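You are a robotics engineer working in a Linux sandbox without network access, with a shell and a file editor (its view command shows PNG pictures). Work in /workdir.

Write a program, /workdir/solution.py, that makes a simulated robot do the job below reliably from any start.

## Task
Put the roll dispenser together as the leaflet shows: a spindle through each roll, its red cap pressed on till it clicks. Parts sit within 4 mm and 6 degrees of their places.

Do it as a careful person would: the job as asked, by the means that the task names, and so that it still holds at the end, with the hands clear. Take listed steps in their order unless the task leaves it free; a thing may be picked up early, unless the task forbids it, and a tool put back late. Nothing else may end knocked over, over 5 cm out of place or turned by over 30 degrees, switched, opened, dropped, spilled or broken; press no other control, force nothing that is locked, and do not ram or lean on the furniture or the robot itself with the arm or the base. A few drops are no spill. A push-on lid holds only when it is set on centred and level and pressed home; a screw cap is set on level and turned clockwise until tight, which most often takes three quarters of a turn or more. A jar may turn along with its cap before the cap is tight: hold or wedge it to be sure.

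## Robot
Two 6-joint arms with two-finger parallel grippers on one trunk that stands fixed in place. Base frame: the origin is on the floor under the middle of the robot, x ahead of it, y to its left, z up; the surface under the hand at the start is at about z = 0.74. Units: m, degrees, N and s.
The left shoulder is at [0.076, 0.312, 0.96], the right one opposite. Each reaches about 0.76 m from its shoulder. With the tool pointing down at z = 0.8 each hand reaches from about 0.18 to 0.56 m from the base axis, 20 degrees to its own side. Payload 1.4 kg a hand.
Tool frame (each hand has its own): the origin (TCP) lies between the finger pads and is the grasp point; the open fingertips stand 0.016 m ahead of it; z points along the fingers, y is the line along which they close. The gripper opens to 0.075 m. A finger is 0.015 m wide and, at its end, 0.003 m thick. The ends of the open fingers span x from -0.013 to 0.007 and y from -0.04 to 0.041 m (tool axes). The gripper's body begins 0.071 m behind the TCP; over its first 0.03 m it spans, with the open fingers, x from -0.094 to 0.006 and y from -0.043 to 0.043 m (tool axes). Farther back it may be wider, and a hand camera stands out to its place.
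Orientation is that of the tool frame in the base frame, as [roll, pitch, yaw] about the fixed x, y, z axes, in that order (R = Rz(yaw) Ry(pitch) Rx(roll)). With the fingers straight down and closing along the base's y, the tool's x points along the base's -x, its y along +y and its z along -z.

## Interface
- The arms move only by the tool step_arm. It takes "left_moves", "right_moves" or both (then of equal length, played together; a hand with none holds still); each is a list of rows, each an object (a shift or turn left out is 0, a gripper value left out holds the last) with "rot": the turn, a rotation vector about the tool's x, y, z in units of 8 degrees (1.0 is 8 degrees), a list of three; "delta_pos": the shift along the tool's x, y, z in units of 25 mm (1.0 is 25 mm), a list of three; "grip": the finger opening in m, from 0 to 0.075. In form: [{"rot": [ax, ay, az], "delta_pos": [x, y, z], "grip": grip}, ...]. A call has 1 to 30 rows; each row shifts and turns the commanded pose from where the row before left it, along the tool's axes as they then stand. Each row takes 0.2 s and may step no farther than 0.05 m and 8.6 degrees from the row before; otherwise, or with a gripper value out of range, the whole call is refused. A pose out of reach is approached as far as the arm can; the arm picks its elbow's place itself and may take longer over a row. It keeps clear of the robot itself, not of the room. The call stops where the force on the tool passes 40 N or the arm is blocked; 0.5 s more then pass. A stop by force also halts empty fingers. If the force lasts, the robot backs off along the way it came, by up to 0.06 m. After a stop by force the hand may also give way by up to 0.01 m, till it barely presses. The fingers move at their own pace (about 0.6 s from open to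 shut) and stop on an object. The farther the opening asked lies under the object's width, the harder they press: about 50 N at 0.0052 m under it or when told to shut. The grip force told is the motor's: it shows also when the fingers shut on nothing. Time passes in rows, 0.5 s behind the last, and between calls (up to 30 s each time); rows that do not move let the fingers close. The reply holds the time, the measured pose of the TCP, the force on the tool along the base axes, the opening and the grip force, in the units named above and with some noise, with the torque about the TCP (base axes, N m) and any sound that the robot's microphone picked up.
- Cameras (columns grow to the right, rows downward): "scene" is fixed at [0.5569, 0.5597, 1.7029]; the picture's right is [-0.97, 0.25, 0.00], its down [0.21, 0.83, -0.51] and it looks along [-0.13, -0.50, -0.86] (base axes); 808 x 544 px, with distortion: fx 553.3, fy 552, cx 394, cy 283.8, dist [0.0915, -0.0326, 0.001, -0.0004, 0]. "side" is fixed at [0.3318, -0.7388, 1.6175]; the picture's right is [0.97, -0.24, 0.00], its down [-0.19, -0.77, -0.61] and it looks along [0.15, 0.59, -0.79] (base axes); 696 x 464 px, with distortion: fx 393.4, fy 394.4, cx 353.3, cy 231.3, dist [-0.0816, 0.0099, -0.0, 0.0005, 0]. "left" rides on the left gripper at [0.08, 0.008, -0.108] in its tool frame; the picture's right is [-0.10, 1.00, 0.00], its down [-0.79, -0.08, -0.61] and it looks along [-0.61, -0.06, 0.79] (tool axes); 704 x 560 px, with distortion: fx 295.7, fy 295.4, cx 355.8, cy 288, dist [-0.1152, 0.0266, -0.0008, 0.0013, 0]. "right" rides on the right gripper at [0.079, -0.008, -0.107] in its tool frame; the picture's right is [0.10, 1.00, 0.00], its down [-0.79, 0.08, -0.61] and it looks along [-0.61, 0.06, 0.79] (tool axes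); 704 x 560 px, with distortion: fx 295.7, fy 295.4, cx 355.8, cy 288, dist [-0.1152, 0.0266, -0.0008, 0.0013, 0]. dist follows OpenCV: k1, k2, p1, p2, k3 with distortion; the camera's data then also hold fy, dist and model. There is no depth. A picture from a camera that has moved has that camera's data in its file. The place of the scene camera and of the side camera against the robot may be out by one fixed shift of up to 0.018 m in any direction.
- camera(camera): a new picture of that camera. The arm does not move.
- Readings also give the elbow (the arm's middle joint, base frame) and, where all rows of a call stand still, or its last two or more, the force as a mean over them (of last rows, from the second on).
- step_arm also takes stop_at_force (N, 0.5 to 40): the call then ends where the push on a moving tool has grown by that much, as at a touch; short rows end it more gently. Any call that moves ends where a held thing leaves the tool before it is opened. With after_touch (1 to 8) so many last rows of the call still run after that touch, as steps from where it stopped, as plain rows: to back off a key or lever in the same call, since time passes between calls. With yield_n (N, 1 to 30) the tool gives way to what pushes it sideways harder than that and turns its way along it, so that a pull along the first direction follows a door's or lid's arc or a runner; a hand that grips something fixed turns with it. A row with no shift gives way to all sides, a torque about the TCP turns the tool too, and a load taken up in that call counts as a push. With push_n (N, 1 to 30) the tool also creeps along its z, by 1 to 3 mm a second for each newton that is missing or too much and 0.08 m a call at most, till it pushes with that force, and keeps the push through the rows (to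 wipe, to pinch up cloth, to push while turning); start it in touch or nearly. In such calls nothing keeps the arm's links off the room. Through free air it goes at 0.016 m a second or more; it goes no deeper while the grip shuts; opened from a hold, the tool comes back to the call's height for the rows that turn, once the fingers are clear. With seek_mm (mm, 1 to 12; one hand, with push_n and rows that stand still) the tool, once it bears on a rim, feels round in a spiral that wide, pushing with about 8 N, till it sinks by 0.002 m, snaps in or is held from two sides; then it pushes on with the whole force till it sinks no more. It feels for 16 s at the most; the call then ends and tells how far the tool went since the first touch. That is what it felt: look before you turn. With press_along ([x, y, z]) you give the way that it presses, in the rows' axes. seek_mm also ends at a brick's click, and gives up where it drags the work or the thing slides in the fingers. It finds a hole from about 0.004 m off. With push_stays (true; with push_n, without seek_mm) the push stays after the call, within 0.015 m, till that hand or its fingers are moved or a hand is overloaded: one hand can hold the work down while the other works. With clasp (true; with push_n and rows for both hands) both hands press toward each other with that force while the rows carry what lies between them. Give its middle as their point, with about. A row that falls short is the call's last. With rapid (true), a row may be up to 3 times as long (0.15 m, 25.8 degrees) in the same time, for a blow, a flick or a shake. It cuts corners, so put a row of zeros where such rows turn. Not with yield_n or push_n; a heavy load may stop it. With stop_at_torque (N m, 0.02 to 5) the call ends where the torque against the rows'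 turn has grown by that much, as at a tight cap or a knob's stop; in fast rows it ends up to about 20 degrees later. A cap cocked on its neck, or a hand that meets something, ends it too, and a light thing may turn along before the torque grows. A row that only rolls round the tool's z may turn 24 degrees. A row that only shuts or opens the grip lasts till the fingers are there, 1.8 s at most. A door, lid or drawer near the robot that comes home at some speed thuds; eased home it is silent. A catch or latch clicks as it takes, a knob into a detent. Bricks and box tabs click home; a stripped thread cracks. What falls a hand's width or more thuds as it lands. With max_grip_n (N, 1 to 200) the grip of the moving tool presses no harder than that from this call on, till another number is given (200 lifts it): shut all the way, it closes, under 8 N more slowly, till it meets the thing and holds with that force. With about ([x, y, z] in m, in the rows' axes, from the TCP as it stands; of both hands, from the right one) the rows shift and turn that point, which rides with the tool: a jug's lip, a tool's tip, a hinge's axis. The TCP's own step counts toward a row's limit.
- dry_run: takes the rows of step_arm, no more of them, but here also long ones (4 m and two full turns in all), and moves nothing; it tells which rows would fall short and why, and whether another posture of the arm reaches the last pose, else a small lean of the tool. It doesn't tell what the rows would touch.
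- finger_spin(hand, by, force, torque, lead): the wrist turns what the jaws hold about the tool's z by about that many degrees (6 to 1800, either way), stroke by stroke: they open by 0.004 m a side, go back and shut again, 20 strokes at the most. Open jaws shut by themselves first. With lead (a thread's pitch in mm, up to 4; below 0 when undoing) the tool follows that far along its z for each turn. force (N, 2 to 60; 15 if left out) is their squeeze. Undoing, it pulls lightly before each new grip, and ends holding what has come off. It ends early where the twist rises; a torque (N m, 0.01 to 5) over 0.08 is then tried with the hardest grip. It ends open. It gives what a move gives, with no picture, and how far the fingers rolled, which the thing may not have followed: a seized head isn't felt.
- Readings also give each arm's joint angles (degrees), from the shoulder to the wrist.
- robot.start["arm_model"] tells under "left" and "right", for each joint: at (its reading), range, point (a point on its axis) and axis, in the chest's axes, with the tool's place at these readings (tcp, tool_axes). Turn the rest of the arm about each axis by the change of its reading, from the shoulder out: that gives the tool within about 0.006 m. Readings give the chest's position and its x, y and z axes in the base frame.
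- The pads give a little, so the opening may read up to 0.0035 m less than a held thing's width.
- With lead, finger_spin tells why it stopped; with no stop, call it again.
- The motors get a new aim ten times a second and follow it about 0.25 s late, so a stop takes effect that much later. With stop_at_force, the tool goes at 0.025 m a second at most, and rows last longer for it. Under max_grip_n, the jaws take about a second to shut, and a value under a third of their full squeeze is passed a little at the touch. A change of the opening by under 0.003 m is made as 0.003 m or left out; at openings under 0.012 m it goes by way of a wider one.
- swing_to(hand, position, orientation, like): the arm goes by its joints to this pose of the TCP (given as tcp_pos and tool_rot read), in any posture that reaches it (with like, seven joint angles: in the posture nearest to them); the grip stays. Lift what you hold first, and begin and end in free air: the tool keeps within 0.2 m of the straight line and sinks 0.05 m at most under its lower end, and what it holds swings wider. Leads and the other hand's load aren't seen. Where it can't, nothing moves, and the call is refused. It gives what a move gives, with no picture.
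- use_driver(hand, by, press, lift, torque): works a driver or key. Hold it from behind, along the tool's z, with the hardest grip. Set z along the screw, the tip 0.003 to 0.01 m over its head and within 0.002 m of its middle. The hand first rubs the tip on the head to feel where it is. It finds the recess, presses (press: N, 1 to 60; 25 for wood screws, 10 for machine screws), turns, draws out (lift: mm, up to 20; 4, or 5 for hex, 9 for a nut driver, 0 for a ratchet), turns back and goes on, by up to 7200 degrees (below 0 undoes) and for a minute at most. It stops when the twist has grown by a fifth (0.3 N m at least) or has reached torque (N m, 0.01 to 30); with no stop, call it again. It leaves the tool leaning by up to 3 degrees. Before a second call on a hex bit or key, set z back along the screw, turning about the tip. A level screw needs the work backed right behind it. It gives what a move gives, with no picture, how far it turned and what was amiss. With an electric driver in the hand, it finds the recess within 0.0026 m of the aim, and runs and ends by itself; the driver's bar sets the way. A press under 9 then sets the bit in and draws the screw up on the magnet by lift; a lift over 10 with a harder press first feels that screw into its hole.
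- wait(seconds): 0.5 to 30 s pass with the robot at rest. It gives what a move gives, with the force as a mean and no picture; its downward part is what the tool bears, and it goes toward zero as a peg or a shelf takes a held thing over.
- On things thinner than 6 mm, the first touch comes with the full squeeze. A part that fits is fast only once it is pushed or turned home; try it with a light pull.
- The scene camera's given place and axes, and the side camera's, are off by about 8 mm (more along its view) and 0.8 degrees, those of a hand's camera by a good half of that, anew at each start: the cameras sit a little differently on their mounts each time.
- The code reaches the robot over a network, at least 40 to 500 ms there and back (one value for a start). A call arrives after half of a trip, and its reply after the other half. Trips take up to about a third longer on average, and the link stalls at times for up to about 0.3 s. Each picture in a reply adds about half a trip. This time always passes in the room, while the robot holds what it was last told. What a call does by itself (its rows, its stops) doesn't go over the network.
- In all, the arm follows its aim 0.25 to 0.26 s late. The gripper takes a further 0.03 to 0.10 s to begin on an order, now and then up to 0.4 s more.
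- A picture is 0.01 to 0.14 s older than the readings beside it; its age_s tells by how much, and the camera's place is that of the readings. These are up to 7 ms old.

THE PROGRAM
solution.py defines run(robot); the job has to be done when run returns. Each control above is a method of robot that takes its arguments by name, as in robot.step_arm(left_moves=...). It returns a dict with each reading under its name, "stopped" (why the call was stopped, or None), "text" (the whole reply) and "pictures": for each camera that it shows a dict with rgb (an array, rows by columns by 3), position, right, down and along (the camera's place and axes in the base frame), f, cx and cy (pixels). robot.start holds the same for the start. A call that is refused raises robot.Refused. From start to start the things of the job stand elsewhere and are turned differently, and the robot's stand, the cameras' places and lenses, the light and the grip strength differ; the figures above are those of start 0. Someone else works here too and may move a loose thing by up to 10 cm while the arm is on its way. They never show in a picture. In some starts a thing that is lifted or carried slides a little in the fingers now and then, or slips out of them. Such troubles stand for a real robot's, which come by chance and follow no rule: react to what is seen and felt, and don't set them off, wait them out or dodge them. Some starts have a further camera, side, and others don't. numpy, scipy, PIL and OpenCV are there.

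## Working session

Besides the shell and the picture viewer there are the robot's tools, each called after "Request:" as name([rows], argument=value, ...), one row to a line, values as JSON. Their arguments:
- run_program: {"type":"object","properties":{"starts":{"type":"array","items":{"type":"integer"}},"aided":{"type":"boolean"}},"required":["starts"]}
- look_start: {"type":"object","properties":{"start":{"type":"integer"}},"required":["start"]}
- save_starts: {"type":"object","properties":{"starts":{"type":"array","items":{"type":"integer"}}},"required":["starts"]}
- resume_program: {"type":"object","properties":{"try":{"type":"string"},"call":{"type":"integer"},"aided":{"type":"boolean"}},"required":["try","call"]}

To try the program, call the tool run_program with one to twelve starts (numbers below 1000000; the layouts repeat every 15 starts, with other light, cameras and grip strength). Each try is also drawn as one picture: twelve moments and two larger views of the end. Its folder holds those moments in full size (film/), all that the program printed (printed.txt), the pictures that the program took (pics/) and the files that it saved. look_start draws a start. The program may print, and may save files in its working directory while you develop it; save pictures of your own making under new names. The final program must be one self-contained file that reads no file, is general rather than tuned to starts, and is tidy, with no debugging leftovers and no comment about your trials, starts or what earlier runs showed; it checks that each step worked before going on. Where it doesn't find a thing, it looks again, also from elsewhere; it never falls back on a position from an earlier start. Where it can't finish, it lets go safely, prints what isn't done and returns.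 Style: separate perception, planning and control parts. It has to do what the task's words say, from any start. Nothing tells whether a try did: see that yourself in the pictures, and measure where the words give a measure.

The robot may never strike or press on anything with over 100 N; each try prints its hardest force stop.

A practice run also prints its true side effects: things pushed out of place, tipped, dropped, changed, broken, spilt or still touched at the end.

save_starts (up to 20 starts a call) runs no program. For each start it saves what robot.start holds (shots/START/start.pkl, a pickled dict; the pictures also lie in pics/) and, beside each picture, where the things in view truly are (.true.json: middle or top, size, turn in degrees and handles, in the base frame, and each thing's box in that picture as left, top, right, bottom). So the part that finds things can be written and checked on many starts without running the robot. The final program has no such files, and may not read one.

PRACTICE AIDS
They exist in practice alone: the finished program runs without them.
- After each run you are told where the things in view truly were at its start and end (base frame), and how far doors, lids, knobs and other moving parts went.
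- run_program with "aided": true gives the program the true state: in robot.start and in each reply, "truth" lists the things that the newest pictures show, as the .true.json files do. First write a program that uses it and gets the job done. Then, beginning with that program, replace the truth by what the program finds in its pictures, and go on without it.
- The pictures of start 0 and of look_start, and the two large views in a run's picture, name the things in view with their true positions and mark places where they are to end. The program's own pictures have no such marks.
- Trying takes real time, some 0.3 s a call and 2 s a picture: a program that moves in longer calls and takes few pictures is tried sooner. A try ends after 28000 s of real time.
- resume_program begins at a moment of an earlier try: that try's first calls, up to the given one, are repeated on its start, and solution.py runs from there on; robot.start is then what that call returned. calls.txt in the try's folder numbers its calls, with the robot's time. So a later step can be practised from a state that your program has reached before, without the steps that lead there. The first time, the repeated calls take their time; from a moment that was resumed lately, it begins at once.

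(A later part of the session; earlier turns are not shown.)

Request:
run_program(starts=[13,7], aided=true)

```text
start 13: the program ran to its end; ended at 663 s after 459 calls; force stops 0; side effects: none; picture: runs/010_start13/film.png
truly, at the start (base frame, m): dispenser frame middle [0.57, 0.047, 0.769], turned -91.0 degrees; baking paper refill middle [0.576, 0.29, 0.762], turned -94.0 degrees; cling film refill middle [0.656, 0.28, 0.762], turned -84.0 degrees; food bag refill middle [0.39, 0.283, 0.762], turned -6.0 degrees; spindle middle [0.392, -0.279, 0.761], turned 26.0 degrees; spindle middle [0.446, -0.254, 0.761], turned 26.0 degrees; spindle middle [0.501, -0.228, 0.761], turned 26.0 degrees; guide bar middle [0.67, -0.483, 0.751], turned -2.0 degrees; end cap middle [0.478, 0.421, 0.754], turned 9.0 degrees; end cap middle [0.514, 0.507, 0.754], turned -2.0 degrees; end cap middle [0.44, 0.347, 0.754], turned -19.0 degrees; spindle rest middle [0.441, -0.244, 0.752], turned -64.0 degrees
truly, at the end (base frame, m): dispenser frame middle [0.4, 0.1, 0.769], turned -83.0 degrees; baking paper refill middle [0.356, 0.097, 0.776], turned 96.0 degrees; cling film refill middle [0.416, 0.102, 0.776], turned 97.0 degrees; food bag refill middle [0.475, 0.11, 0.776], turned -83.0 degrees; spindle middle [0.357, 0.089, 0.776], turned 7.0 degrees; spindle middle [0.417, 0.098, 0.776], turned 7.0 degrees; spindle middle [0.476, 0.105, 0.776], turned 7.0 degrees; guide bar middle [0.312, 0.09, 0.765], turned 97.0 degrees; end cap middle [0.46, 0.235, 0.776], turned 7.0 degrees; end cap middle [0.401, 0.228, 0.776], turned 7.0 degrees; end cap middle [0.342, 0.219, 0.776], turned 7.0 degrees; spindle rest middle [0.441, -0.244, 0.752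], turned -64.0 degrees; foil sample middle [0.348, -0.749, 0.751], turned -2.0 degrees
truly, parts that move: sample box inner wall turns from 90 (shut) to 0 (open) degrees: -0 at the start, -0 to -0 on the way, -0 at the end
  call 312
Trying again: the cap does not click on
  call 411
Trying again: the guide bar does not go onto its pegs
The dispenser is put together.

start 7: the program ran to its end; ended at 677 s after 425 calls; force stops 0; side effects: none; picture: runs/010_start7/film.png
truly, at the start (base frame, m): dispenser frame middle [0.534, 0.027, 0.769], turned -89.0 degrees; baking paper refill middle [0.553, 0.294, 0.762], turned -73.0 degrees; cling film refill middle [0.713, 0.355, 0.762], turned 105.0 degrees; food bag refill middle [0.419, 0.291, 0.762], turned -111.0 degrees; spindle middle [0.45, -0.252, 0.761], turned 2.0 degrees; spindle middle [0.51, -0.25, 0.761], turned 2.0 degrees; spindle middle [0.57, -0.248, 0.761], turned 2.0 degrees; guide bar middle [0.426, -0.439, 0.751], turned -4.0 degrees; end cap middle [0.39, 0.435, 0.754], turned -7.0 degrees; end cap middle [0.443, 0.444, 0.754], turned 10.0 degrees; end cap middle [0.611, 0.448, 0.754], turned 16.0 degrees; spindle rest middle [0.509, -0.239, 0.752], turned -88.0 degrees
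truly, at the end (base frame, m): dispenser frame middle [0.415, 0.104, 0.769], turned -72.0 degrees; baking paper refill middle [0.373, 0.091, 0.776], turned 108.0 degrees; cling film refill middle [0.43, 0.109, 0.776], turned -72.0 degrees; food bag refill middle [0.488, 0.128, 0.776], turned -72.0 degrees; spindle middle [0.374, 0.086, 0.776], turned 18.0 degrees; spindle middle [0.431, 0.105, 0.776], turned -162.0 degrees; spindle middle [0.488, 0.121, 0.776], turned -162.0 degrees; guide bar middle [0.331, 0.076, 0.765], turned 108.0 degrees; end cap middle [0.39, 0.229, 0.776], turned 18.0 degrees; end cap middle [0.334, 0.211, 0.776], turned 18.0 degrees; end cap middle [0.448, 0.246, 0.776], turned 18.0 degrees; spindle rest middle [0.509, -0.239, 0.752], turned -88.0 degrees; foil sample middle [0.348, -0.749, 0.751], turned -2.0 degrees
truly, parts that move: sample box inner wall turns from 90 (shut) to 0 (open) degrees: -0 at the start, -0 to -0 on the way, -0 at the end
  call 364
Trying again: the guide bar does not go onto its pegs
The dispenser is put together.
```

```bash
cd /workdir; ls runs; ls -la --time-style=full-iso runs/010_start13 | head -8; ls -la --time-style=full-iso runs/010_start7/trace.txt runs/010_start13/trace.txt runs/010_start7/step*.pkl runs/010_start13/step*.pkl | awk '{print $7,$9}'; grep -n "====\|TROUBLE\|END" runs/010_start13/trace.txt runs/010_start7/trace.txt | cut -c1-220
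```

```text
002_start4
003_start4
004_start2
005_start7
006_start7
007_start7
008_start13
009_start13
010_start13
010_start7
total 124536
drwxr-xr-x  4 agent agent      4096 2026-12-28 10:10:03.897049008 +0000 .
drwxr-xr-x 12 agent agent      4096 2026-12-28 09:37:11.620981035 +0000 ..
-rw-r--r--  1 agent agent      9305 1970-01-01 00:00:00.000000000 +0000 calls.txt
drwxr-xr-x  2 agent agent      4096 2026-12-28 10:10:03.785049004 +0000 film
-rw-r--r--  1 agent agent   1429976 1970-01-01 00:00:00.000000000 +0000 film.png
-rw-r--r--  1 agent agent 109231165 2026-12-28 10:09:41.465048235 +0000 log.pkl
drwxr-xr-x  2 agent agent     12288 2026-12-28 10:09:33.715279323 +0000 pics
09:44:06.584995336 runs/010_start13/step104.pkl
09:44:35.355492945 runs/010_start13/step114.pkl
09:46:07.714433630 runs/010_start13/step139.pkl
09:46:37.175761495 runs/010_start13/step152.pkl
09:38:41.059093055 runs/010_start13/step16.pkl
09:47:58.299747103 runs/010_start13/step179.pkl
09:49:46.438951469 runs/010_start13/step211.pkl
09:50:15.655969015 runs/010_start13/step220.pkl
09:52:47.740428863 runs/010_start13/step250.pkl
09:39:34.187865664 runs/010_start13/step30.pkl
09:59:36.870260794 runs/010_start13/step327.pkl
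10:02:50.691254382 runs/010_start13/step356.pkl
10:07:29.087037152 runs/010_start13/step426.pkl
10:09:07.875929695 runs/010_start13/step448.pkl
09:40:35.809187598 runs/010_start13/step47.pkl
09:41:44.335481969 runs/010_start13/step66.pkl
09:42:42.126911128 runs/010_start13/step82.pkl
10:09:41.473048235 runs/010_start13/trace.txt
09:45:26.168443918 runs/010_start7/step119.pkl
09:46:57.099617074 runs/010_start7/step145.pkl
09:38:39.009591024 runs/010_start7/step16.pkl
09:48:21.871840153 runs/010_start7/step169.pkl
09:48:59.018076137 runs/010_start7/step180.pkl
09:49:24.110502480 runs/010_start7/step190.pkl
09:52:10.841979266 runs/010_start7/step221.pkl
09:54:29.153049895 runs/010_start7/step251.pkl
09:39:34.179810600 runs/010_start7/step30.pkl
09:58:38.531760497 runs/010_start7/step301.pkl
09:59:23.660561553 runs/010_start7/step313.pkl
10:03:58.336071611 runs/010_start7/step376.pkl
10:04:31.369408112 runs/010_start7/step386.pkl
10:06:40.278857556 runs/010_start7/step414.pkl
09:40:33.171771520 runs/010_start7/step44.pkl
09:41:28.808666812 runs/010_start7/step60.pkl
09:42:36.575228071 runs/010_start7/step77.pkl
09:43:58.176248256 runs/010_start7/step95.pkl
10:07:17.581043276 runs/010_start7/trace.txt
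runs/010_start13/trace.txt:17:==== place_frame() after call 16 t34
runs/010_start13/trace.txt:18:==== place_frame() after call 16 t34
runs/010_start13/trace.txt:33:==== seat_roll(0,) after call 30 t65
runs/010_start13/trace.txt:51:==== seat_roll(1,) after call 47 t86
runs/010_start13/trace.txt:71:==== seat_roll(2,) after call 66 t116
runs/010_start13/trace.txt:88:==== fit_spindle() after call 82 t142
runs/010_start13/trace.txt:111:==== centre_roll(0,) after call 104 t174
runs/010_start13/trace.txt:122:==== fit_spindle() after call 114 t189
runs/010_start13/trace.txt:148:==== centre_roll(1,) after call 139 t225
runs/010_start13/trace.txt:162:==== fit_spindle() after call 152 t244
runs/010_start13/trace.txt:190:==== fit_cap() after call 179 t280
runs/010_start13/trace.txt:229:==== centre_roll(0,) after call 211 t319
runs/010_start13/trace.txt:239:==== fit_cap() after call 220 t337
runs/010_start13/trace.txt:277:==== fit_cap() after call 250 t378
runs/010_start13/trace.txt:347:TROUBLE the cap does not click on ['attempt', 'method', 'fit_cap', 'press_cap']
runs/010_start13/trace.txt:363:==== fit_cap() after call 327 t471
runs/010_start13/trace.txt:399:==== fit_bar() after call 356 t516
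runs/010_start13/trace.txt:455:TROUBLE the guide bar does not go onto its pegs ['attempt', 'method', 'fit_bar']
runs/010_start13/trace.txt:471:==== fit_bar() after call 426 t605
runs/010_start13/trace.txt:494:==== inspect() after call 448 t643
runs/010_start13/trace.txt:506:END 459 leaflet:(719,126,741/-95) frame:-5,1,1/0 rest:-4,0,0/0 green:-4,1,0/-1 white:-4,0,1/0 brown:-5,1,1/0 bar:-5,1,0/0 s1:-4,2,-1/-1 s2:-5,2,2/0 s3:-4,1,0/0 c1:-4,1,0/0 c2:-4,1,0/0 c3:-5
runs/010_start7/trace.txt:17:==== place_frame() after call 16 t32
runs/010_start7/trace.txt:18:==== place_frame() after call 16 t32
runs/010_start7/trace.txt:33:==== place_frame() after call 30 t67
runs/010_start7/trace.txt:48:==== seat_roll(0,) after call 44 t91
runs/010_start7/trace.txt:65:==== seat_roll(1,) after call 60 t117
runs/010_start7/trace.txt:83:==== seat_roll(2,) after call 77 t148
runs/010_start7/trace.txt:102:==== fit_spindle() after call 95 t186
runs/010_start7/trace.txt:127:==== fit_spindle() after call 119 t225
runs/010_start7/trace.txt:154:==== fit_spindle() after call 145 t264
runs/010_start7/trace.txt:179:==== centre_roll(0,) after call 169 t300
runs/010_start7/trace.txt:191:==== centre_roll(2,) after call 180 t318
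runs/010_start7/trace.txt:202:==== fit_cap() after call 190 t331
runs/010_start7/trace.txt:242:==== fit_cap() after call 221 t380
runs/010_start7/trace.txt:277:==== fit_cap() after call 251 t418
runs/010_start7/trace.txt:335:==== centre_roll(0,) after call 301 t491
runs/010_start7/trace.txt:348:==== fit_bar() after call 313 t510
runs/010_start7/trace.txt:400:TROUBLE the guide bar does not go onto its pegs ['attempt', 'method', 'fit_bar']
runs/010_start7/trace.txt:413:==== centre_roll(2,) after call 376 t592
runs/010_start7/trace.txt:424:==== fit_bar() after call 386 t609
runs/010_start7/trace.txt:453:==== inspect() after call 414 t655
runs/010_start7/trace.txt:465:END 425 leaflet:(724,-72,741/-80) frame:4,-6,1/-1 rest:0,-8,0/-1 green:5,-6,0/-1 white:5,-6,1/-1 brown:5,-5,0/-1 bar:3,-3,0/-1 s1:5,-4,1/-1 s2:5,-6,0/179 s3:5,-6,0/179 c1:7,-6,-1/-1 c2:5,-5,
```

View /workdir/runs/010_start13/film.png

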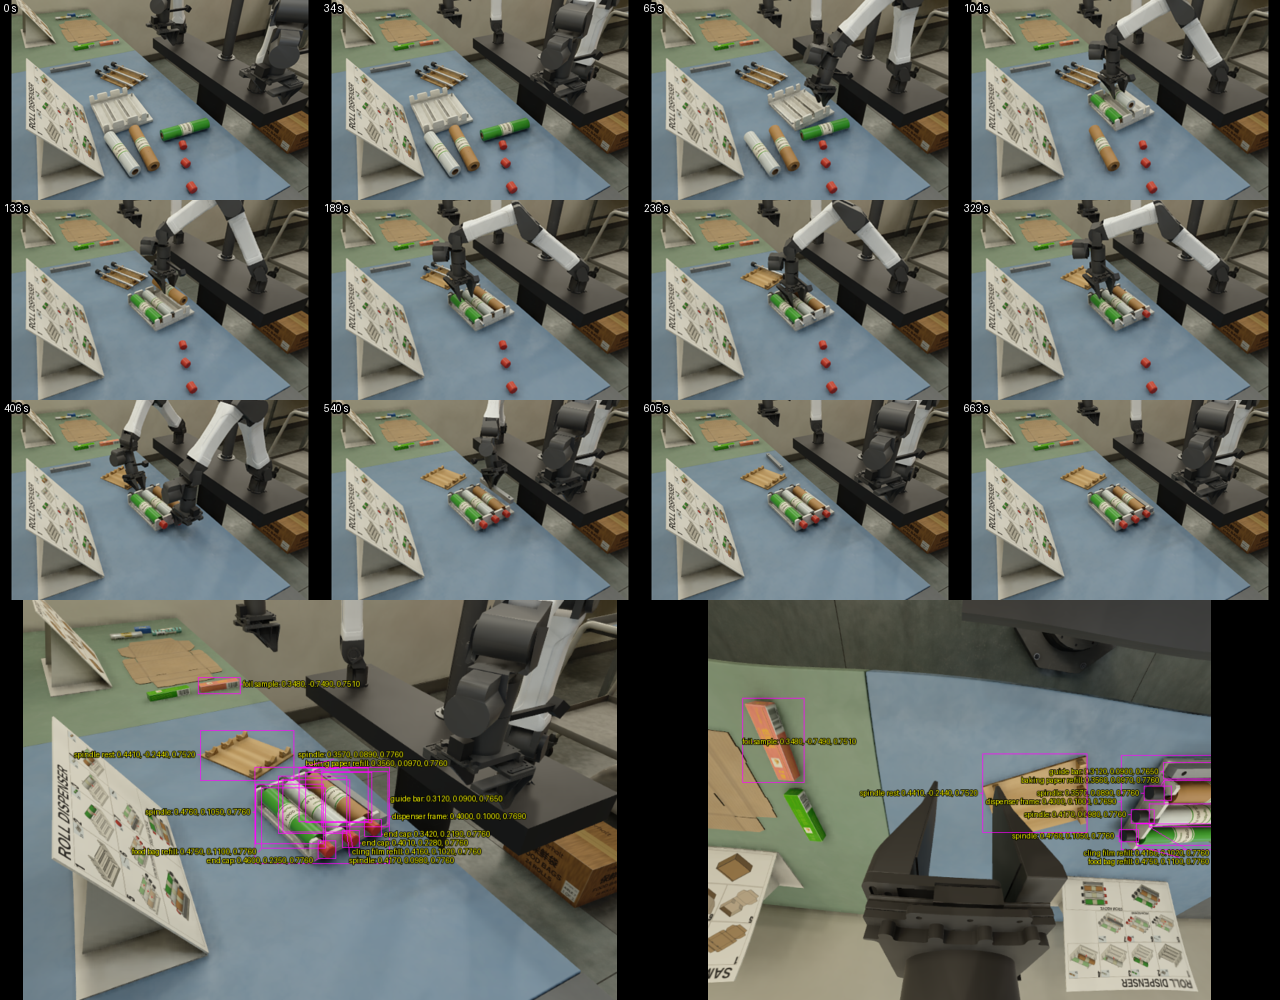

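```bash
cd /workdir; sed -n 17,190p runs/010_start13/trace.txt | cut -c1-200
```

```text
==== place_frame() after call 16 t34
==== place_frame() after call 16 t34
  17 t47 approach>go>travel L n10 at[538 158 843] F[-4  1  0] w30.4 lead[ 0  0  0 -1  0  0] push0   
18 LOOK left by approach 0.8s frame:-3,0,0/0 green:-5,1,0/0 white:-3,1,0/0 brown:-3,1,0/0
  19 t50 take>close_in>line L n5 at[561 156 781] F[0 0 0] w30.4 lead[0 0 0 0 0 0] push0   
  20 t52 take>close_in>grip L n1 at[561 157 780] F[-4  2  1] w7.8 lead[0 0 0 0 0 0] push0   
  21 t53 place_frame>slide_frame>exert L n2 at[563 156 784] F[ 2 -1 -8] w7.8 lead[ 0  0  1 -1  0  0] push8   
  22 t58 place_frame>slide_frame>line L n20 at[381 205 782] F[ 4 -4 -8] w8.2 lead[0 0 0 2 1 0] push8   
  23 t59 slide_frame>settle>line L n1 at[380 206 784] F[ 4 -2 -9] w7.8 lead[ 0  0  0  3  0 -1] push8   
  24 t59 slide_frame>settle>line L n1 at[379 206 783] F[ 4 -3 -8] w7.8 lead[ 0  0  0  4  0 -1] push8   
  25 t60 slide_frame>settle>line L n1 at[378 207 784] F[ 1 -1 -7] w7.8 lead[ 0  0  0  5  1 -1] push8   
  26 t61 place_frame>slide_frame>exert L n2 at[374 209 781] F[ 2 -2 -6] w7.8 lead[ 0  0  0  4  0 -1] push0   
  27 t62 place_frame>slide_frame>line L n2 at[375 207 781] F[-1  1  5] w7.8 lead[0 0 0 0 0 0] push0   
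  28 t63 slide_frame>let_go>grip L n1 at[374 209 780] F[1 0 1] w30.0 lead[0 0 0 0 0 0] push0   
  29 t65 let_go>back_off>line L n5 at[352 206 840] F[ 2  0 -1] w30.0 lead[0 0 0 1 0 0] push0   
30 LOOK left by confirm 0.8s frame:-5,0,0/0 rest:-3,-1,0/0 green:-4,1,0/0 white:-2,1,0/0 brown:-3,1,0/0 c1:-3,2,0/0 c2:-4,1,0/-1 c3:-3,1,0/0
==== seat_roll(0,) after call 30 t65
  31 t68 approach>go>travel L n5 at[384 286 834] F[-2  0  0] w57.7 lead[ 0  1 -1  1  0  0] push0   
32 LOOK left by approach 0.8s frame:-5,0,0/0 rest:-3,-1,0/0 green:-4,0,0/0 brown:-3,1,0/0 bar:-2,-2,0/0 c1:-4,2,0/0 c2:-4,1,0/0 c3:-3,0,0/0
  33 t70 take>close_in>line L n5 at[388 283 771] F[1 1 2] w57.7 lead[0 0 0 0 0 0] push0   
  34 t71 close_in>settle>line L n1 at[386 283 769] F[2 0 0] w57.7 lead[0 0 0 0 0 0] push0   
  35 t72 take>close_in>grip L n1 at[386 283 768] F[1 0 1] w43.7 lead[0 0 0 0 0 0] push0   
  36 t74 fetch>lift>line L n5 at[386 283 826] F[ 0  0 -2] w43.7 lead[0 0 0 0 0 0] push0 on frame [-163.    99.8   79.8] [-202.6  -75.8   80. ]  
  37 t77 line_up>go>travel L n11 at[469 107 837] F[-4  2 -1] w43.7 lead[ 0  1 -1  1  0  0] push0 on frame [91.2 74.4 91.1] [-88.8  74.1  89.5]  
38 LOOK left by line_up 0.7s frame:-5,0,0/0 green:-5,-1,-1/0 white:-2,1,0/0 brown:-4,1,0/0
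  39 t78 settle_load>settle>line L n1 at[471 107 834] F[-4  2 -2] w43.7 lead[0 0 0 0 0 0] push0 on frame [92.  75.6 87.7] [-88.   76.4  87.8]  
  40 t79 settle_load>settle>line L n1 at[471 110 832] F[ 1 -1  0] w43.7 lead[ 0 -1  0  0  0  0] push0 on frame [89.4 76.2 85.7] [-90.6  76.2  86.2]  
  41 t80 settle_load>settle>line L n1 at[470 111 833] F[ 2 -2 -2] w43.7 lead[0 0 0 0 0 0] push0 on frame [88.8 75.4 87.2] [-91.2  75.4  87.1]  
  42 t81 method>seat_roll>line L n3 at[471 108 808] F[1 0 0] w43.7 lead[0 0 0 0 1 0] push0 on frame [91.  75.9 63.1] [-89.   76.2  62.1]  
  43 t82 method>seat_roll>line L n2 at[471 109 792] F[ 1  0 -1] w43.7 lead[0 0 0 0 1 0] push0 on frame [90.2 76.2 46.2] [-89.8  76.1  45.2]  
  44 t83 method>seat_roll>line L n2 at[471 109 782] F[-1  0  0] w43.7 lead[0 0 0 0 1 0] push0 on frame [90.1 75.8 35.2] [-89.9  76.1  36.4]  
  45 t84 leave_roll>let_go>grip L n1 at[471 110 782] F[-2  0  1] w53.8 lead[0 0 0 0 0 0] push0   
  46 t86 let_go>back_off>line L n5 at[470 109 844] F[ 0  0 -2] w53.8 lead[0 0 0 0 0 0] push0   
47 LOOK left by confirm 0.6s frame:-5,0,0/0 green:-5,-1,0/0 white:-2,2,0/0 brown:-4,2,0/0
==== seat_roll(1,) after call 47 t86
  48 t92 approach>go>travel L n24 at[631 265 832] F[-5 -1  0] w57.7 lead[ 0  1 -1  1  0  0] push0   
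49 LOOK left by approach 0.8s frame:-5,1,0/0 white:-3,2,0/0 brown:-4,2,0/0 c2:-5,1,0/0 c3:-4,1,0/0
  50 t95 take>close_in>line L n5 at[653 267 770] F[-7  0  1] w57.7 lead[ 0 -1  2 -1  0  0] push0   
  51 t97 take>close_in>grip L n1 at[653 267 769] F[4 0 2] w44.1 lead[ 0 -1  2 -1  0  0] push0   
  52 t98 fetch>lift>line L n5 at[649 267 823] F[-4  0 -4] w44.1 lead[ 0 -1  1 -1  0  0] push0   
  53 t104 line_up>go>travel L n25 at[413 115 839] F[-2  3 -2] w44.1 lead[ 0 -1  2 -1  0 -1] push0 on frame [-86.7  18.8  90.3] [93.3 20.5 92.6]  
54 LOOK left by line_up 0.8s frame:-5,1,0/0 green:-5,-1,0/0 white:-5,0,1/-1 brown:-4,2,0/0
  55 t106 go>settle>line L n1 at[409 116 832] F[-2  1 -1] w44.1 lead[ 0 -1  2  0  0 -1] push0 on frame [-88.8  16.   85. ] [91.2 16.  85.7]  
  56 t107 go>settle>line L n1 at[409 117 833] F[ 2 -3 -2] w44.1 lead[ 0 -1  1  0  0  0] push0 on frame [-90.2  16.5  86. ] [89.8 16.2 87.1]  
57 LOOK left by line_up 0.6s frame:-5,1,0/0 green:-5,-1,0/0 white:-5,-1,0/0
  58 t108 settle_load>settle>line L n1 at[409 115 837] F[-2  3 -2] w44.1 lead[ 0 -1  2  0  0  0] push0 on frame [-88.1  16.9  89.5] [91.9 16.3 89.6]  
  59 t109 settle_load>settle>line L n1 at[407 119 833] F[ 2 -2 -1] w44.1 lead[ 0 -1  1  0  0  0] push0 on frame [-91.6  14.8  86.6] [88.4 14.8 86.1]  
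  60 t110 settle_load>settle>line L n1 at[408 118 835] F[ 0  0 -3] w44.1 lead[ 0 -1  1 -1  0  0] push0 on frame [-90.6  15.5  87.7] [89.4 15.4 87.5]  
  61 t111 method>seat_roll>line L n3 at[408 116 810] F[ 0  0 -2] w44.1 lead[0 0 1 0 0 0] push0 on frame [-88.8  15.8  62.7] [91.2 15.4 63.6]  
  62 t112 method>seat_roll>line L n2 at[409 117 792] F[ 1  0 -1] w44.1 lead[ 0 -1  1  0  0  0] push0 on frame [-89.5  16.4  45. ] [90.5 16.3 45.1]  
  63 t113 method>seat_roll>line L n2 at[409 119 783] F[0 0 0] w44.1 lead[0 0 1 0 0 0] push0 on frame [-91.4  16.   36. ] [88.6 16.2 36.1]  
  64 t114 leave_roll>let_go>grip L n1 at[408 118 783] F[ 0 -1  1] w53.0 lead[0 0 1 0 0 0] push0   
  65 t116 let_go>back_off>line L n5 at[411 118 846] F[ 0  0 -1] w53.0 lead[ 0 -1  1  0  0  0] push0   
66 LOOK left by confirm 0.7s frame:-5,1,0/0 green:-5,-1,0/0 white:-4,0,0/0 brown:-4,2,0/0
==== seat_roll(2,) after call 66 t116
  67 t122 approach>go>travel L n23 at[566 292 836] F[-5 -1  0] w57.7 lead[ 0  0  1 -1  0  0] push0   
68 LOOK left by approach 0.7s frame:-5,1,0/0 brown:-4,2,0/0 c3:-4,1,0/0
  69 t125 take>close_in>line L n5 at[570 291 770] F[0 0 0] w57.7 lead[0 0 1 0 0 0] push0   
  70 t126 take>close_in>grip L n1 at[571 291 768] F[ 2  0 -1] w44.1 lead[ 0 -1  1  0  0  0] push0   
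  71 t128 fetch>lift>line L n5 at[570 291 824] F[ 0  0 -2] w44.1 lead[ 0 -1  1  0  0  0] push0 on frame [-80.1 179.5  77.7] [-256.9  213.7   77. ]  
  72 t133 line_up>go>travel L n24 at[353  96 836] F[-2  1 -1] w44.1 lead[ 0 -1  1  0  0 -1] push0 on frame [-89.6 -43.6  89. ] [ 90.3 -42.1  90.5]  
73 LOOK left by line_up 0.6s frame:-5,1,0/0 green:-5,0,0/0 white:-4,1,0/0 brown:-5,0,0/0
  74 t135 settle_load>settle>line L n1 at[352  94 835] F[ 0  0 -1] w44.1 lead[0 0 1 0 1 0] push0 on frame [-88.8 -43.   87.7] [ 91.2 -43.3  89.3]  
  75 t136 settle_load>settle>line L n1 at[351  94 832] F[-1  2 -2] w44.1 lead[ 0 -1  1  0  1  0] push0 on frame [-89.2 -43.9  86.4] [ 90.8 -44.6  86.1]  
  76 t137 settle_load>settle>line L n1 at[352  94 833] F[ 0  0 -2] w44.1 lead[ 0 -1  1  0  1  0] push0 on frame [-89.5 -43.4  87.2] [ 90.5 -43.8  87. ]  
  77 t138 method>seat_roll>line L n3 at[351  95 807] F[0 0 0] w44.1 lead[ 0 -1  1  0  1  0] push0 on frame [-89.8 -44.1  60.8] [ 90.1 -44.5  60.5]  
  78 t139 method>seat_roll>line L n2 at[351  95 792] F[-1  2  0] w44.1 lead[ 0 -1  1  0  0  0] push0 on frame [-90.1 -44.2  45.8] [ 89.9 -44.4  45.5]  
  79 t140 method>seat_roll>line L n2 at[351  95 782] F[-1  2  0] w44.1 lead[ 0 -1  1 -1  0  0] push0 on frame [-90.1 -44.2  36.1] [ 89.9 -43.7  35.8]  
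  80 t141 leave_roll>let_go>grip L n1 at[350  95 781] F[ 2 -2  0] w53.0 lead[ 0 -1  1  0  0  0] push0   
  81 t142 let_go>back_off>line L n5 at[354  93 844] F[ 0  0 -1] w53.0 lead[ 0 -1  1  0  0  0] push0   
82 LOOK left by confirm 0.7s frame:-5,1,1/0 green:-5,0,-1/0 white:-4,1,0/0 brown:-5,-1,-1/0
==== fit_spindle() after call 82 t142
  83 t146 approach>go>travel R n9 at[ 539 -367  826] F[-5  2  0] w44.1 lead[ 0  1 -1  0  0  0] push0   
84 LOOK right by approach 0.6s rest:-3,0,0/0 s1:-4,0,1/0 s2:-4,1,0/0 s3:-4,1,0/0
  85 t148 take>close_in>line R n5 at[ 551 -344  768] F[-3  0  1] w44.1 lead[ 0  0  1 -1  0  0] push0   
  86 t149 close_in>settle>line R n1 at[ 550 -343  766] F[-4  1  1] w44.1 lead[0 0 0 0 0 0] push0   
  87 t151 take>close_in>grip R n1 at[ 550 -341  765] F[-3  0  1] w26.9 lead[0 0 0 0 0 0] push0   
  88 t152 fetch>lift>line R n5 at[ 550 -341  821] F[ 0  0 -1] w26.9 lead[0 0 0 1 0 0] push0   
  89 t154 watch_lane>go>travel L n7 at[377 111 907] F[ 2 -1  0] w74.9 lead[ 0 -1  1  0 -1  0] push0   
  90 t156 line_up>go>travel R n4 at[ 515 -270  818] F[ 4 -1 -2] w26.9 lead[0 0 0 0 0 0] push0 on frame [124.7  74.3  72.1] [368.7  75.   72.9]  
91 LOOK left by line_up 1.2s frame:-4,1,1/0 rest:-3,0,0/0 green:-4,0,0/0 white:-4,1,0/0 brown:-4,-1,-1/0 bar:-2,-1,0/0 s1:-4,0,0/0 s2:-5,1,0/0 s3:-4,-3,-1/0
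  92 t158 settle_load>settle>line R n1 at[ 518 -271  819] F[-3  0 -1] w26.9 lead[0 0 0 0 1 0] push0 on frame [125.4  75.8  74.4] [369.4  76.7  74.4]  
  93 t159 settle_load>settle>line R n1 at[ 517 -270  818] F[-1  1  0] w26.9 lead[0 0 0 0 1 0] push0 on frame [124.8  76.2  72.8] [368.8  76.4  72.8]  
  94 t160 push_in>slide>line R n4 at[ 517 -270  782] F[-2  1  0] w26.9 lead[0 0 0 0 1 0] push0 on frame [124.8  76.   38.5] [368.8  75.6  37.3]  
95 LOOK left by pass_wall 0.9s frame:-4,1,1/0 rest:-3,0,0/0 green:-4,0,0/0 white:-4,1,0/0 brown:-4,-1,0/0 bar:-2,-1,0/0 s1:-4,0,0/0 s2:-5,1,0/0 s3:-4,-3,0/1
  96 t164 pass_wall>slide>line R n8 at[ 511 -235  780] F[ 4 -1 -1] w26.9 lead[0 0 0 0 1 0] push0 on frame [89.2 73.8 36.3] [333.2  74.6  35.1]  
  97 t167 push_in>slide>line R n14 at[490 -57 784] F[-4 -2 -1] w26.9 lead[0 0 0 0 1 0] push0 on frame [-90.7  75.1  38.5] [153.3  74.8  38.9]  
98 LOOK left by pass_wall 0.8s frame:-4,1,1/0 rest:-3,-1,0/0 green:-3,0,0/0 white:-4,0,0/0 brown:-4,-1,0/0 s1:-4,-1,0/0 s2:-5,0,0/0
  99 t169 settle_load>settle>line R n1 at[490 -55 782] F[-5 -1  0] w26.9 lead[0 0 0 0 1 0] push0 on frame [-92.3  75.2  39.7] [151.7  74.9  37.5]  
  100 t171 pass_wall>slide>line R n6 at[487 -31 781] F[-4 -2  0] w26.9 lead[ 0  0  0 -1  0 -1] push0 on frame [-116.7   73.4   39.7] [127.2  74.7  36.8]  
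  101 t172 push_in>slide>line R n3 at[485 -18 780] F[-4 -4  0] w26.9 lead[ 0  0  0 -1  0 -1] push0 on frame [-129.1   74.3   37.2] [114.9  74.4  35.7]  
  102 t173 fit_spindle>let_go>grip R n1 at[488 -15 781] F[2 0 0] w41.7 lead[ 0  0  0  0  0 -1] push0   
  103 t174 let_go>back_off>line R n4 at[489 -32 841] F[-1  0 -1] w41.7 lead[0 0 0 0 0 0] push0   
104 LOOK right by confirm 1.0s frame:-4,1,1/0 rest:-3,-1,0/0 green:-3,1,0/0 white:-4,1,0/0 brown:-4,0,0/0 s1:-4,-1,0/0 s2:-5,0,0/0 s3:-4,0,0/0
==== centre_roll(0,) after call 104 t174
  105 t179 go>park>travel R n12 at[ 273 -420  969] F[ 2 -2  0] w41.7 lead[0 0 0 1 0 0] push0   
  106 t181 approach>go>travel L n7 at[476 112 852] F[-4  2  0] w53.0 lead[ 0 -1  2  0  0 -1] push0   
107 LOOK left by approach 0.8s frame:-4,1,1/0 green:-4,1,0/0 white:-4,1,0/0 brown:-5,0,0/0 s3:-4,0,0/0
  108 t183 take>close_in>line L n5 at[471 114 785] F[1 0 0] w53.0 lead[ 0  0  1 -1  0  0] push0   
  109 t184 close_in>settle>line L n1 at[471 115 783] F[0 0 1] w53.0 lead[ 0 -1  1 -1  0  0] push0   
  110 t185 take>close_in>grip L n1 at[472 116 782] F[0 0 0] w43.7 lead[ 0  0  1 -1  0  0] push0   
  111 t186 method>centre_roll>line L n2 at[472 111 783] F[-3  2  0] w43.7 lead[0 0 0 0 0 0] push0 on frame [-89.9  78.   36.1] [90.1 77.1 36.1]  
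  112 t187 leave_roll>let_go>grip L n1 at[473 111 783] F[0 0 0] w53.8 lead[0 0 0 0 0 0] push0   
  113 t189 let_go>back_off>line L n5 at[472 113 845] F[ 2 -1 -1] w53.8 lead[ 0 -1  0  0  0  0] push0   
114 LOOK left by confirm 0.8s frame:-5,1,1/0 green:-4,1,0/0 white:-4,1,0/0 brown:-5,0,0/0 s3:-5,0,-1/0
==== fit_spindle() after call 114 t189
  115 t192 approach>go>travel R n9 at[ 499 -389  830] F[-4  2  1] w44.9 lead[0 0 1 0 0 0] push0   
116 LOOK right by approach 0.4s rest:-3,0,0/0 bar:-2,-1,0/0 s1:-4,-1,0/0 s2:-4,0,0/0
  117 t194 take>close_in>line R n5 at[ 494 -367  769] F[ 1 -1  0] w44.9 lead[ 0  0  1 -1  0  0] push0   
  118 t195 close_in>settle>line R n1 at[ 496 -367  765] F[ 4 -1 -1] w44.9 lead[ 0  0  1 -1  0  0] push0   
  119 t196 close_in>settle>line R n1 at[ 497 -367  766] F[-1  1 -1] w44.9 lead[ 0  0  1 -1  0  0] push0   
  120 t198 take>close_in>grip R n1 at[ 497 -367  766] F[-2  1  0] w26.9 lead[ 0  0  1 -1  0  0] push0   
  121 t200 fetch>lift>line R n5 at[ 498 -367  823] F[ 0 -1 -2] w26.9 lead[0 0 0 0 0 0] push0   
  122 t203 watch_lane>go>travel L n15 at[425 148 874] F[-3 -1  1] w74.9 lead[ 0  0  1 -2 -1  1] push0   
  123 t205 line_up>go>travel R n3 at[ 453 -279  826] F[ 3  0 -2] w26.9 lead[0 0 0 0 0 0] push0 on frame [125.7  12.3  74.8] [369.6  12.2  80.5]  
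124 LOOK left by line_up 1.1s frame:-4,2,1/0 rest:-4,0,0/0 green:-4,1,-1/0 white:-5,2,1/0 brown:-5,0,0/0 bar:-2,-1,0/0 s1:-5,-1,0/0 s2:-2,-2,-1/-7 s3:-5,1,0/0
  125 t207 settle_load>settle>line R n1 at[ 459 -278  825] F[2 0 0] w26.9 lead[0 0 0 0 1 0] push0 on frame [125.7  16.1  72.3] [369.5  16.9  80.5]  
  126 t208 push_in>slide>line R n4 at[ 458 -278  791] F[0 0 0] w26.9 lead[0 0 0 0 1 0] push0 on frame [125.8  16.9  39.3] [369.7  16.1  46.1]  
127 LOOK left by pass_wall 1.2s rest:-4,0,0/0 green:-5,1,-1/0 white:-5,2,1/0 brown:-5,0,0/0 bar:-2,-1,0/0 s1:-5,-1,0/0 s2:-2,-2,-1/-6 s3:-5,1,0/0
  128 t210 settle_load>settle>line R n1 at[ 458 -278  788] F[-1  0  0] w26.9 lead[0 0 0 0 1 0] push0 on frame [125.8  16.8  38. ] [369.7  16.   43.4]  
  129 t213 pass_wall>slide>line R n8 at[ 452 -241  786] F[ 2  0 -2] w26.9 lead[0 0 0 0 1 0] push0 on frame [88.4 15.5 35.4] [332.3  15.3  41.7]  
  130 t216 push_in>slide>line R n13 at[430 -64 785] F[-2 -2 -1] w26.9 lead[0 0 0 0 1 0] push0 on frame [-90.   14.1  36.9] [153.9  14.5  40.2]  
131 LOOK left by pass_wall 1.1s frame:-4,2,1/0 rest:-4,0,0/0 green:-5,1,-1/0 white:-6,2,1/0 brown:-5,0,0/0 bar:-2,-1,0/0 s1:-5,-1,0/0 s3:-5,1,0/0
  132 t218 settle_load>settle>line R n1 at[431 -61 784] F[-1 -2  0] w26.9 lead[0 0 0 0 1 0] push0 on frame [-93.1  14.9  38.8] [150.9  15.4  39.3]  
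  133 t219 settle_load>settle>line R n1 at[432 -61 785] F[ 0  0 -1] w26.9 lead[0 0 0 0 1 0] push0 on frame [-93.   15.   39.2] [151.   15.8  39.7]  
  134 t219 settle_load>settle>line R n1 at[432 -62 784] F[ 2  0 -1] w26.9 lead[ 0  0  0 -1  1  0] push0 on frame [-92.   16.8  38.7] [152.   16.1  39.2]  
  135 t221 pass_wall>slide>line R n6 at[428 -39 783] F[-3 -3  0] w26.9 lead[ 0  0  0 -1  1  0] push0 on frame [-115.6   14.9   38.8] [128.4  15.   37.7]  
  136 t222 push_in>slide>line R n3 at[427 -24 781] F[ 3 -1  1] w26.9 lead[0 0 0 0 1 0] push0 on frame [-130.2   15.2   39.4] [113.8  15.3  36.3]  
  137 t223 fit_spindle>let_go>grip R n1 at[428 -22 783] F[-1 -1  0] w41.7 lead[0 0 0 0 0 0] push0   
  138 t225 let_go>back_off>line R n5 at[430 -42 842] F[ 0  1 -1] w41.7 lead[0 0 0 0 0 0] push0   
139 LOOK right by confirm 1.1s frame:-4,1,1/0 rest:-4,0,0/0 green:-5,2,-1/0 white:-5,1,0/0 brown:-5,1,0/0 s2:-5,1,0/0 s3:-4,1,0/0
==== centre_roll(1,) after call 139 t225
  140 t229 go>park>travel R n11 at[ 272 -421  970] F[ 2 -1  1] w41.7 lead[0 0 0 0 0 0] push0   
  141 t233 approach>go>travel L n15 at[408 104 852] F[-2  2  1] w52.6 lead[ 0  0  1 -1  1 -1] push0   
142 LOOK left by approach 0.8s frame:-4,2,1/0 green:-4,1,-1/0 white:-5,1,0/0 brown:-5,0,0/0 s2:-5,1,0/0
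  143 t236 take>close_in>line L n5 at[413 104 784] F[1 0 0] w52.6 lead[ 0  0  1 -1  1  0] push0   
  144 t236 close_in>settle>line L n1 at[409 107 782] F[2 0 0] w52.6 lead[ 0 -1  1 -1  1  0] push0   
  145 t237 close_in>settle>line L n1 at[410 106 783] F[ 0  1 -2] w52.6 lead[ 0 -1  1 -1  1  0] push0   
  146 t239 take>close_in>grip L n1 at[411 106 785] F[-2  1 -1] w43.7 lead[ 0  0  1 -1  1  0] push0   
  147 t240 method>centre_roll>line L n1 at[413 103 786] F[-3  2  0] w43.7 lead[ 0  0  1 -1  1  0] push0 on frame [-89.6  16.8  36.4] [90.4 16.4 36.5]  
  148 t240 centre_roll>settle>line L n1 at[411 103 785] F[1 0 0] w43.7 lead[0 0 1 0 1 0] push0 on frame [-89.5  15.   35.7] [90.5 14.4 35.5]  
  149 t241 centre_roll>settle>line L n1 at[411 104 785] F[0 1 0] w43.7 lead[0 0 1 0 1 0] push0 on frame [-90.3  15.5  35.7] [89.7 15.5 35.4]  
  150 t242 leave_roll>let_go>grip L n1 at[412 104 785] F[-1  1 -1] w53.4 lead[0 0 1 0 1 0] push0   
  151 t244 let_go>back_off>line L n5 at[413 103 849] F[ 0  0 -1] w53.4 lead[ 0 -1  1  0  0  0] push0   
152 LOOK left by confirm 0.9s frame:-4,2,1/0 green:-4,1,-1/0 white:-4,1,-1/0 brown:-5,0,0/0 s2:-5,1,0/0
==== fit_spindle() after call 152 t244
  153 t247 approach>go>travel R n9 at[ 444 -427  826] F[ 0 -1  0] w44.9 lead[0 0 0 0 0 0] push0   
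154 LOOK right by approach 0.5s rest:-4,0,0/0 bar:-2,-1,0/0 s1:-5,-1,0/0
  155 t250 take>close_in>line R n5 at[ 442 -396  768] F[0 0 0] w44.9 lead[ 0  0  1 -1  0  0] push0   
  156 t250 close_in>settle>line R n1 at[ 442 -395  766] F[ 2  0 -1] w44.9 lead[ 0  0  1 -1 -1 -1] push0   
  157 t252 take>close_in>grip R n1 at[ 443 -395  766] F[-3  1  0] w26.5 lead[ 0  0  1 -1  0  0] push0   
  158 t254 fetch>lift>line R n5 at[ 444 -397  822] F[ 4 -2 -1] w26.5 lead[ 0 -1  1  0  0  0] push0   
  159 t256 watch_lane>go>travel L n7 at[375 111 905] F[ 3 -1  0] w74.5 lead[0 0 0 0 0 0] push0   
  160 t257 line_up>go>travel R n3 at[ 396 -288  821] F[ 2 -1 -2] w26.5 lead[ 0 -1  1  0  1 -1] push0 on frame [127.  -48.6  69.9] [370.9 -46.8  77. ]  
161 LOOK left by line_up 0.8s frame:-4,2,1/0 rest:-4,0,0/0 green:-4,1,0/0 white:-4,0,0/0 brown:-5,0,0/0 bar:-2,-1,0/0 s1:-4,-2,-1/-25
  162 t259 go>settle>line R n1 at[ 399 -287  826] F[-2  1 -1] w26.5 lead[0 0 0 1 1 0] push0 on frame [124.9 -40.8  71.6] [368.7 -42.8  80.8]  
  163 t260 go>settle>line R n1 at[ 398 -286  824] F[-1  1  0] w26.5 lead[0 0 0 0 1 0] push0 on frame [124.3 -43.9  75.3] [368.2 -44.   79.4]  
164 LOOK left by line_up 1.3s frame:-4,2,1/0 rest:-4,0,0/0 green:-4,1,0/0 white:-4,1,0/0 brown:-5,0,0/0 bar:-2,-1,0/0 s1:-4,3,-1/-7
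  165 t262 settle_load>settle>line R n1 at[ 398 -291  824] F[-1  2  0] w26.5 lead[0 0 0 0 1 0] push0 on frame [123.9 -44.5  75.1] [367.8 -44.5  80.4]  
  166 t263 settle_load>settle>line R n1 at[ 399 -292  824] F[-2  1  0] w26.5 lead[0 0 1 0 1 0] push0 on frame [125.4 -43.4  75.2] [369.4 -43.3  80.5]  
  167 t263 settle_load>settle>line R n1 at[ 397 -292  822] F[ 3 -1 -1] w26.5 lead[0 0 0 0 0 0] push0 on frame [124.6 -45.3  74.1] [368.5 -45.7  78.9]  
  168 t265 push_in>slide>line R n4 at[ 400 -292  790] F[-2  1  1] w26.5 lead[ 0  0  1 -1  0  0] push0 on frame [125.  -44.2  40.2] [368.9 -43.1  46.3]  
169 LOOK left by pass_wall 1.0s frame:-4,2,1/0 rest:-4,0,0/0 green:-4,1,0/0 white:-4,1,0/0 brown:-5,0,0/0 bar:-2,-1,0/0 s1:-5,3,0/-8
  170 t267 settle_load>settle>line R n1 at[ 398 -291  787] F[ 1 -1  0] w26.5 lead[0 0 0 0 0 0] push0 on frame [124.5 -44.3  37.5] [368.5 -44.5  43.6]  
  171 t269 pass_wall>slide>line R n8 at[ 393 -257  787] F[ 2  0 -1] w26.5 lead[0 0 0 0 1 0] push0 on frame [ 90.2 -44.4  36.2] [334.  -44.9  43.8]  
  172 t272 push_in>slide>line R n14 at[370 -77 784] F[ 1 -1  0] w26.5 lead[ 0  0 -1  0  1  0] push0 on frame [-90.6 -44.8  38. ] [153.4 -46.   40. ]  
173 LOOK left by pass_wall 0.8s frame:-4,1,1/0 rest:-4,0,0/0 green:-4,1,0/0 white:-4,1,0/0 brown:-5,0,0/1 bar:-2,-1,0/0 s1:-4,5,1/-5
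  174 t274 settle_load>settle>line R n1 at[371 -74 782] F[-2 -1  1] w26.5 lead[ 0  0 -1  0  1  0] push0 on frame [-92.2 -44.6  37.5] [151.8 -44.4  38.5]  
  175 t276 pass_wall>slide>line R n5 at[369 -49 781] F[ 0 -1 -1] w26.5 lead[ 0  0  0 -1  1  0] push0 on frame [-117.5  -45.6   38.7] [126.5 -44.3  37.3]  
  176 t277 push_in>slide>line R n3 at[367 -37 779] F[0 0 0] w26.5 lead[ 0  0  0 -1  0 -1] push0 on frame [-129.9  -45.6   39.1] [114.1 -44.5  36.1]  
  177 t278 fit_spindle>let_go>grip R n1 at[368 -36 780] F[0 0 1] w41.7 lead[ 0  0  0  0  0 -1] push0   
  178 t280 let_go>back_off>line R n5 at[372 -68 834] F[ 0  0 -2] w41.7 lead[0 0 0 0 0 0] push0   
179 LOOK right by confirm 0.7s frame:-4,1,1/0 green:-4,1,0/0 white:-4,1,0/0 brown:-5,1,0/1 s1:-3,2,0/-1 s3:-5,2,0/0
==== fit_cap() after call 179 t280
```

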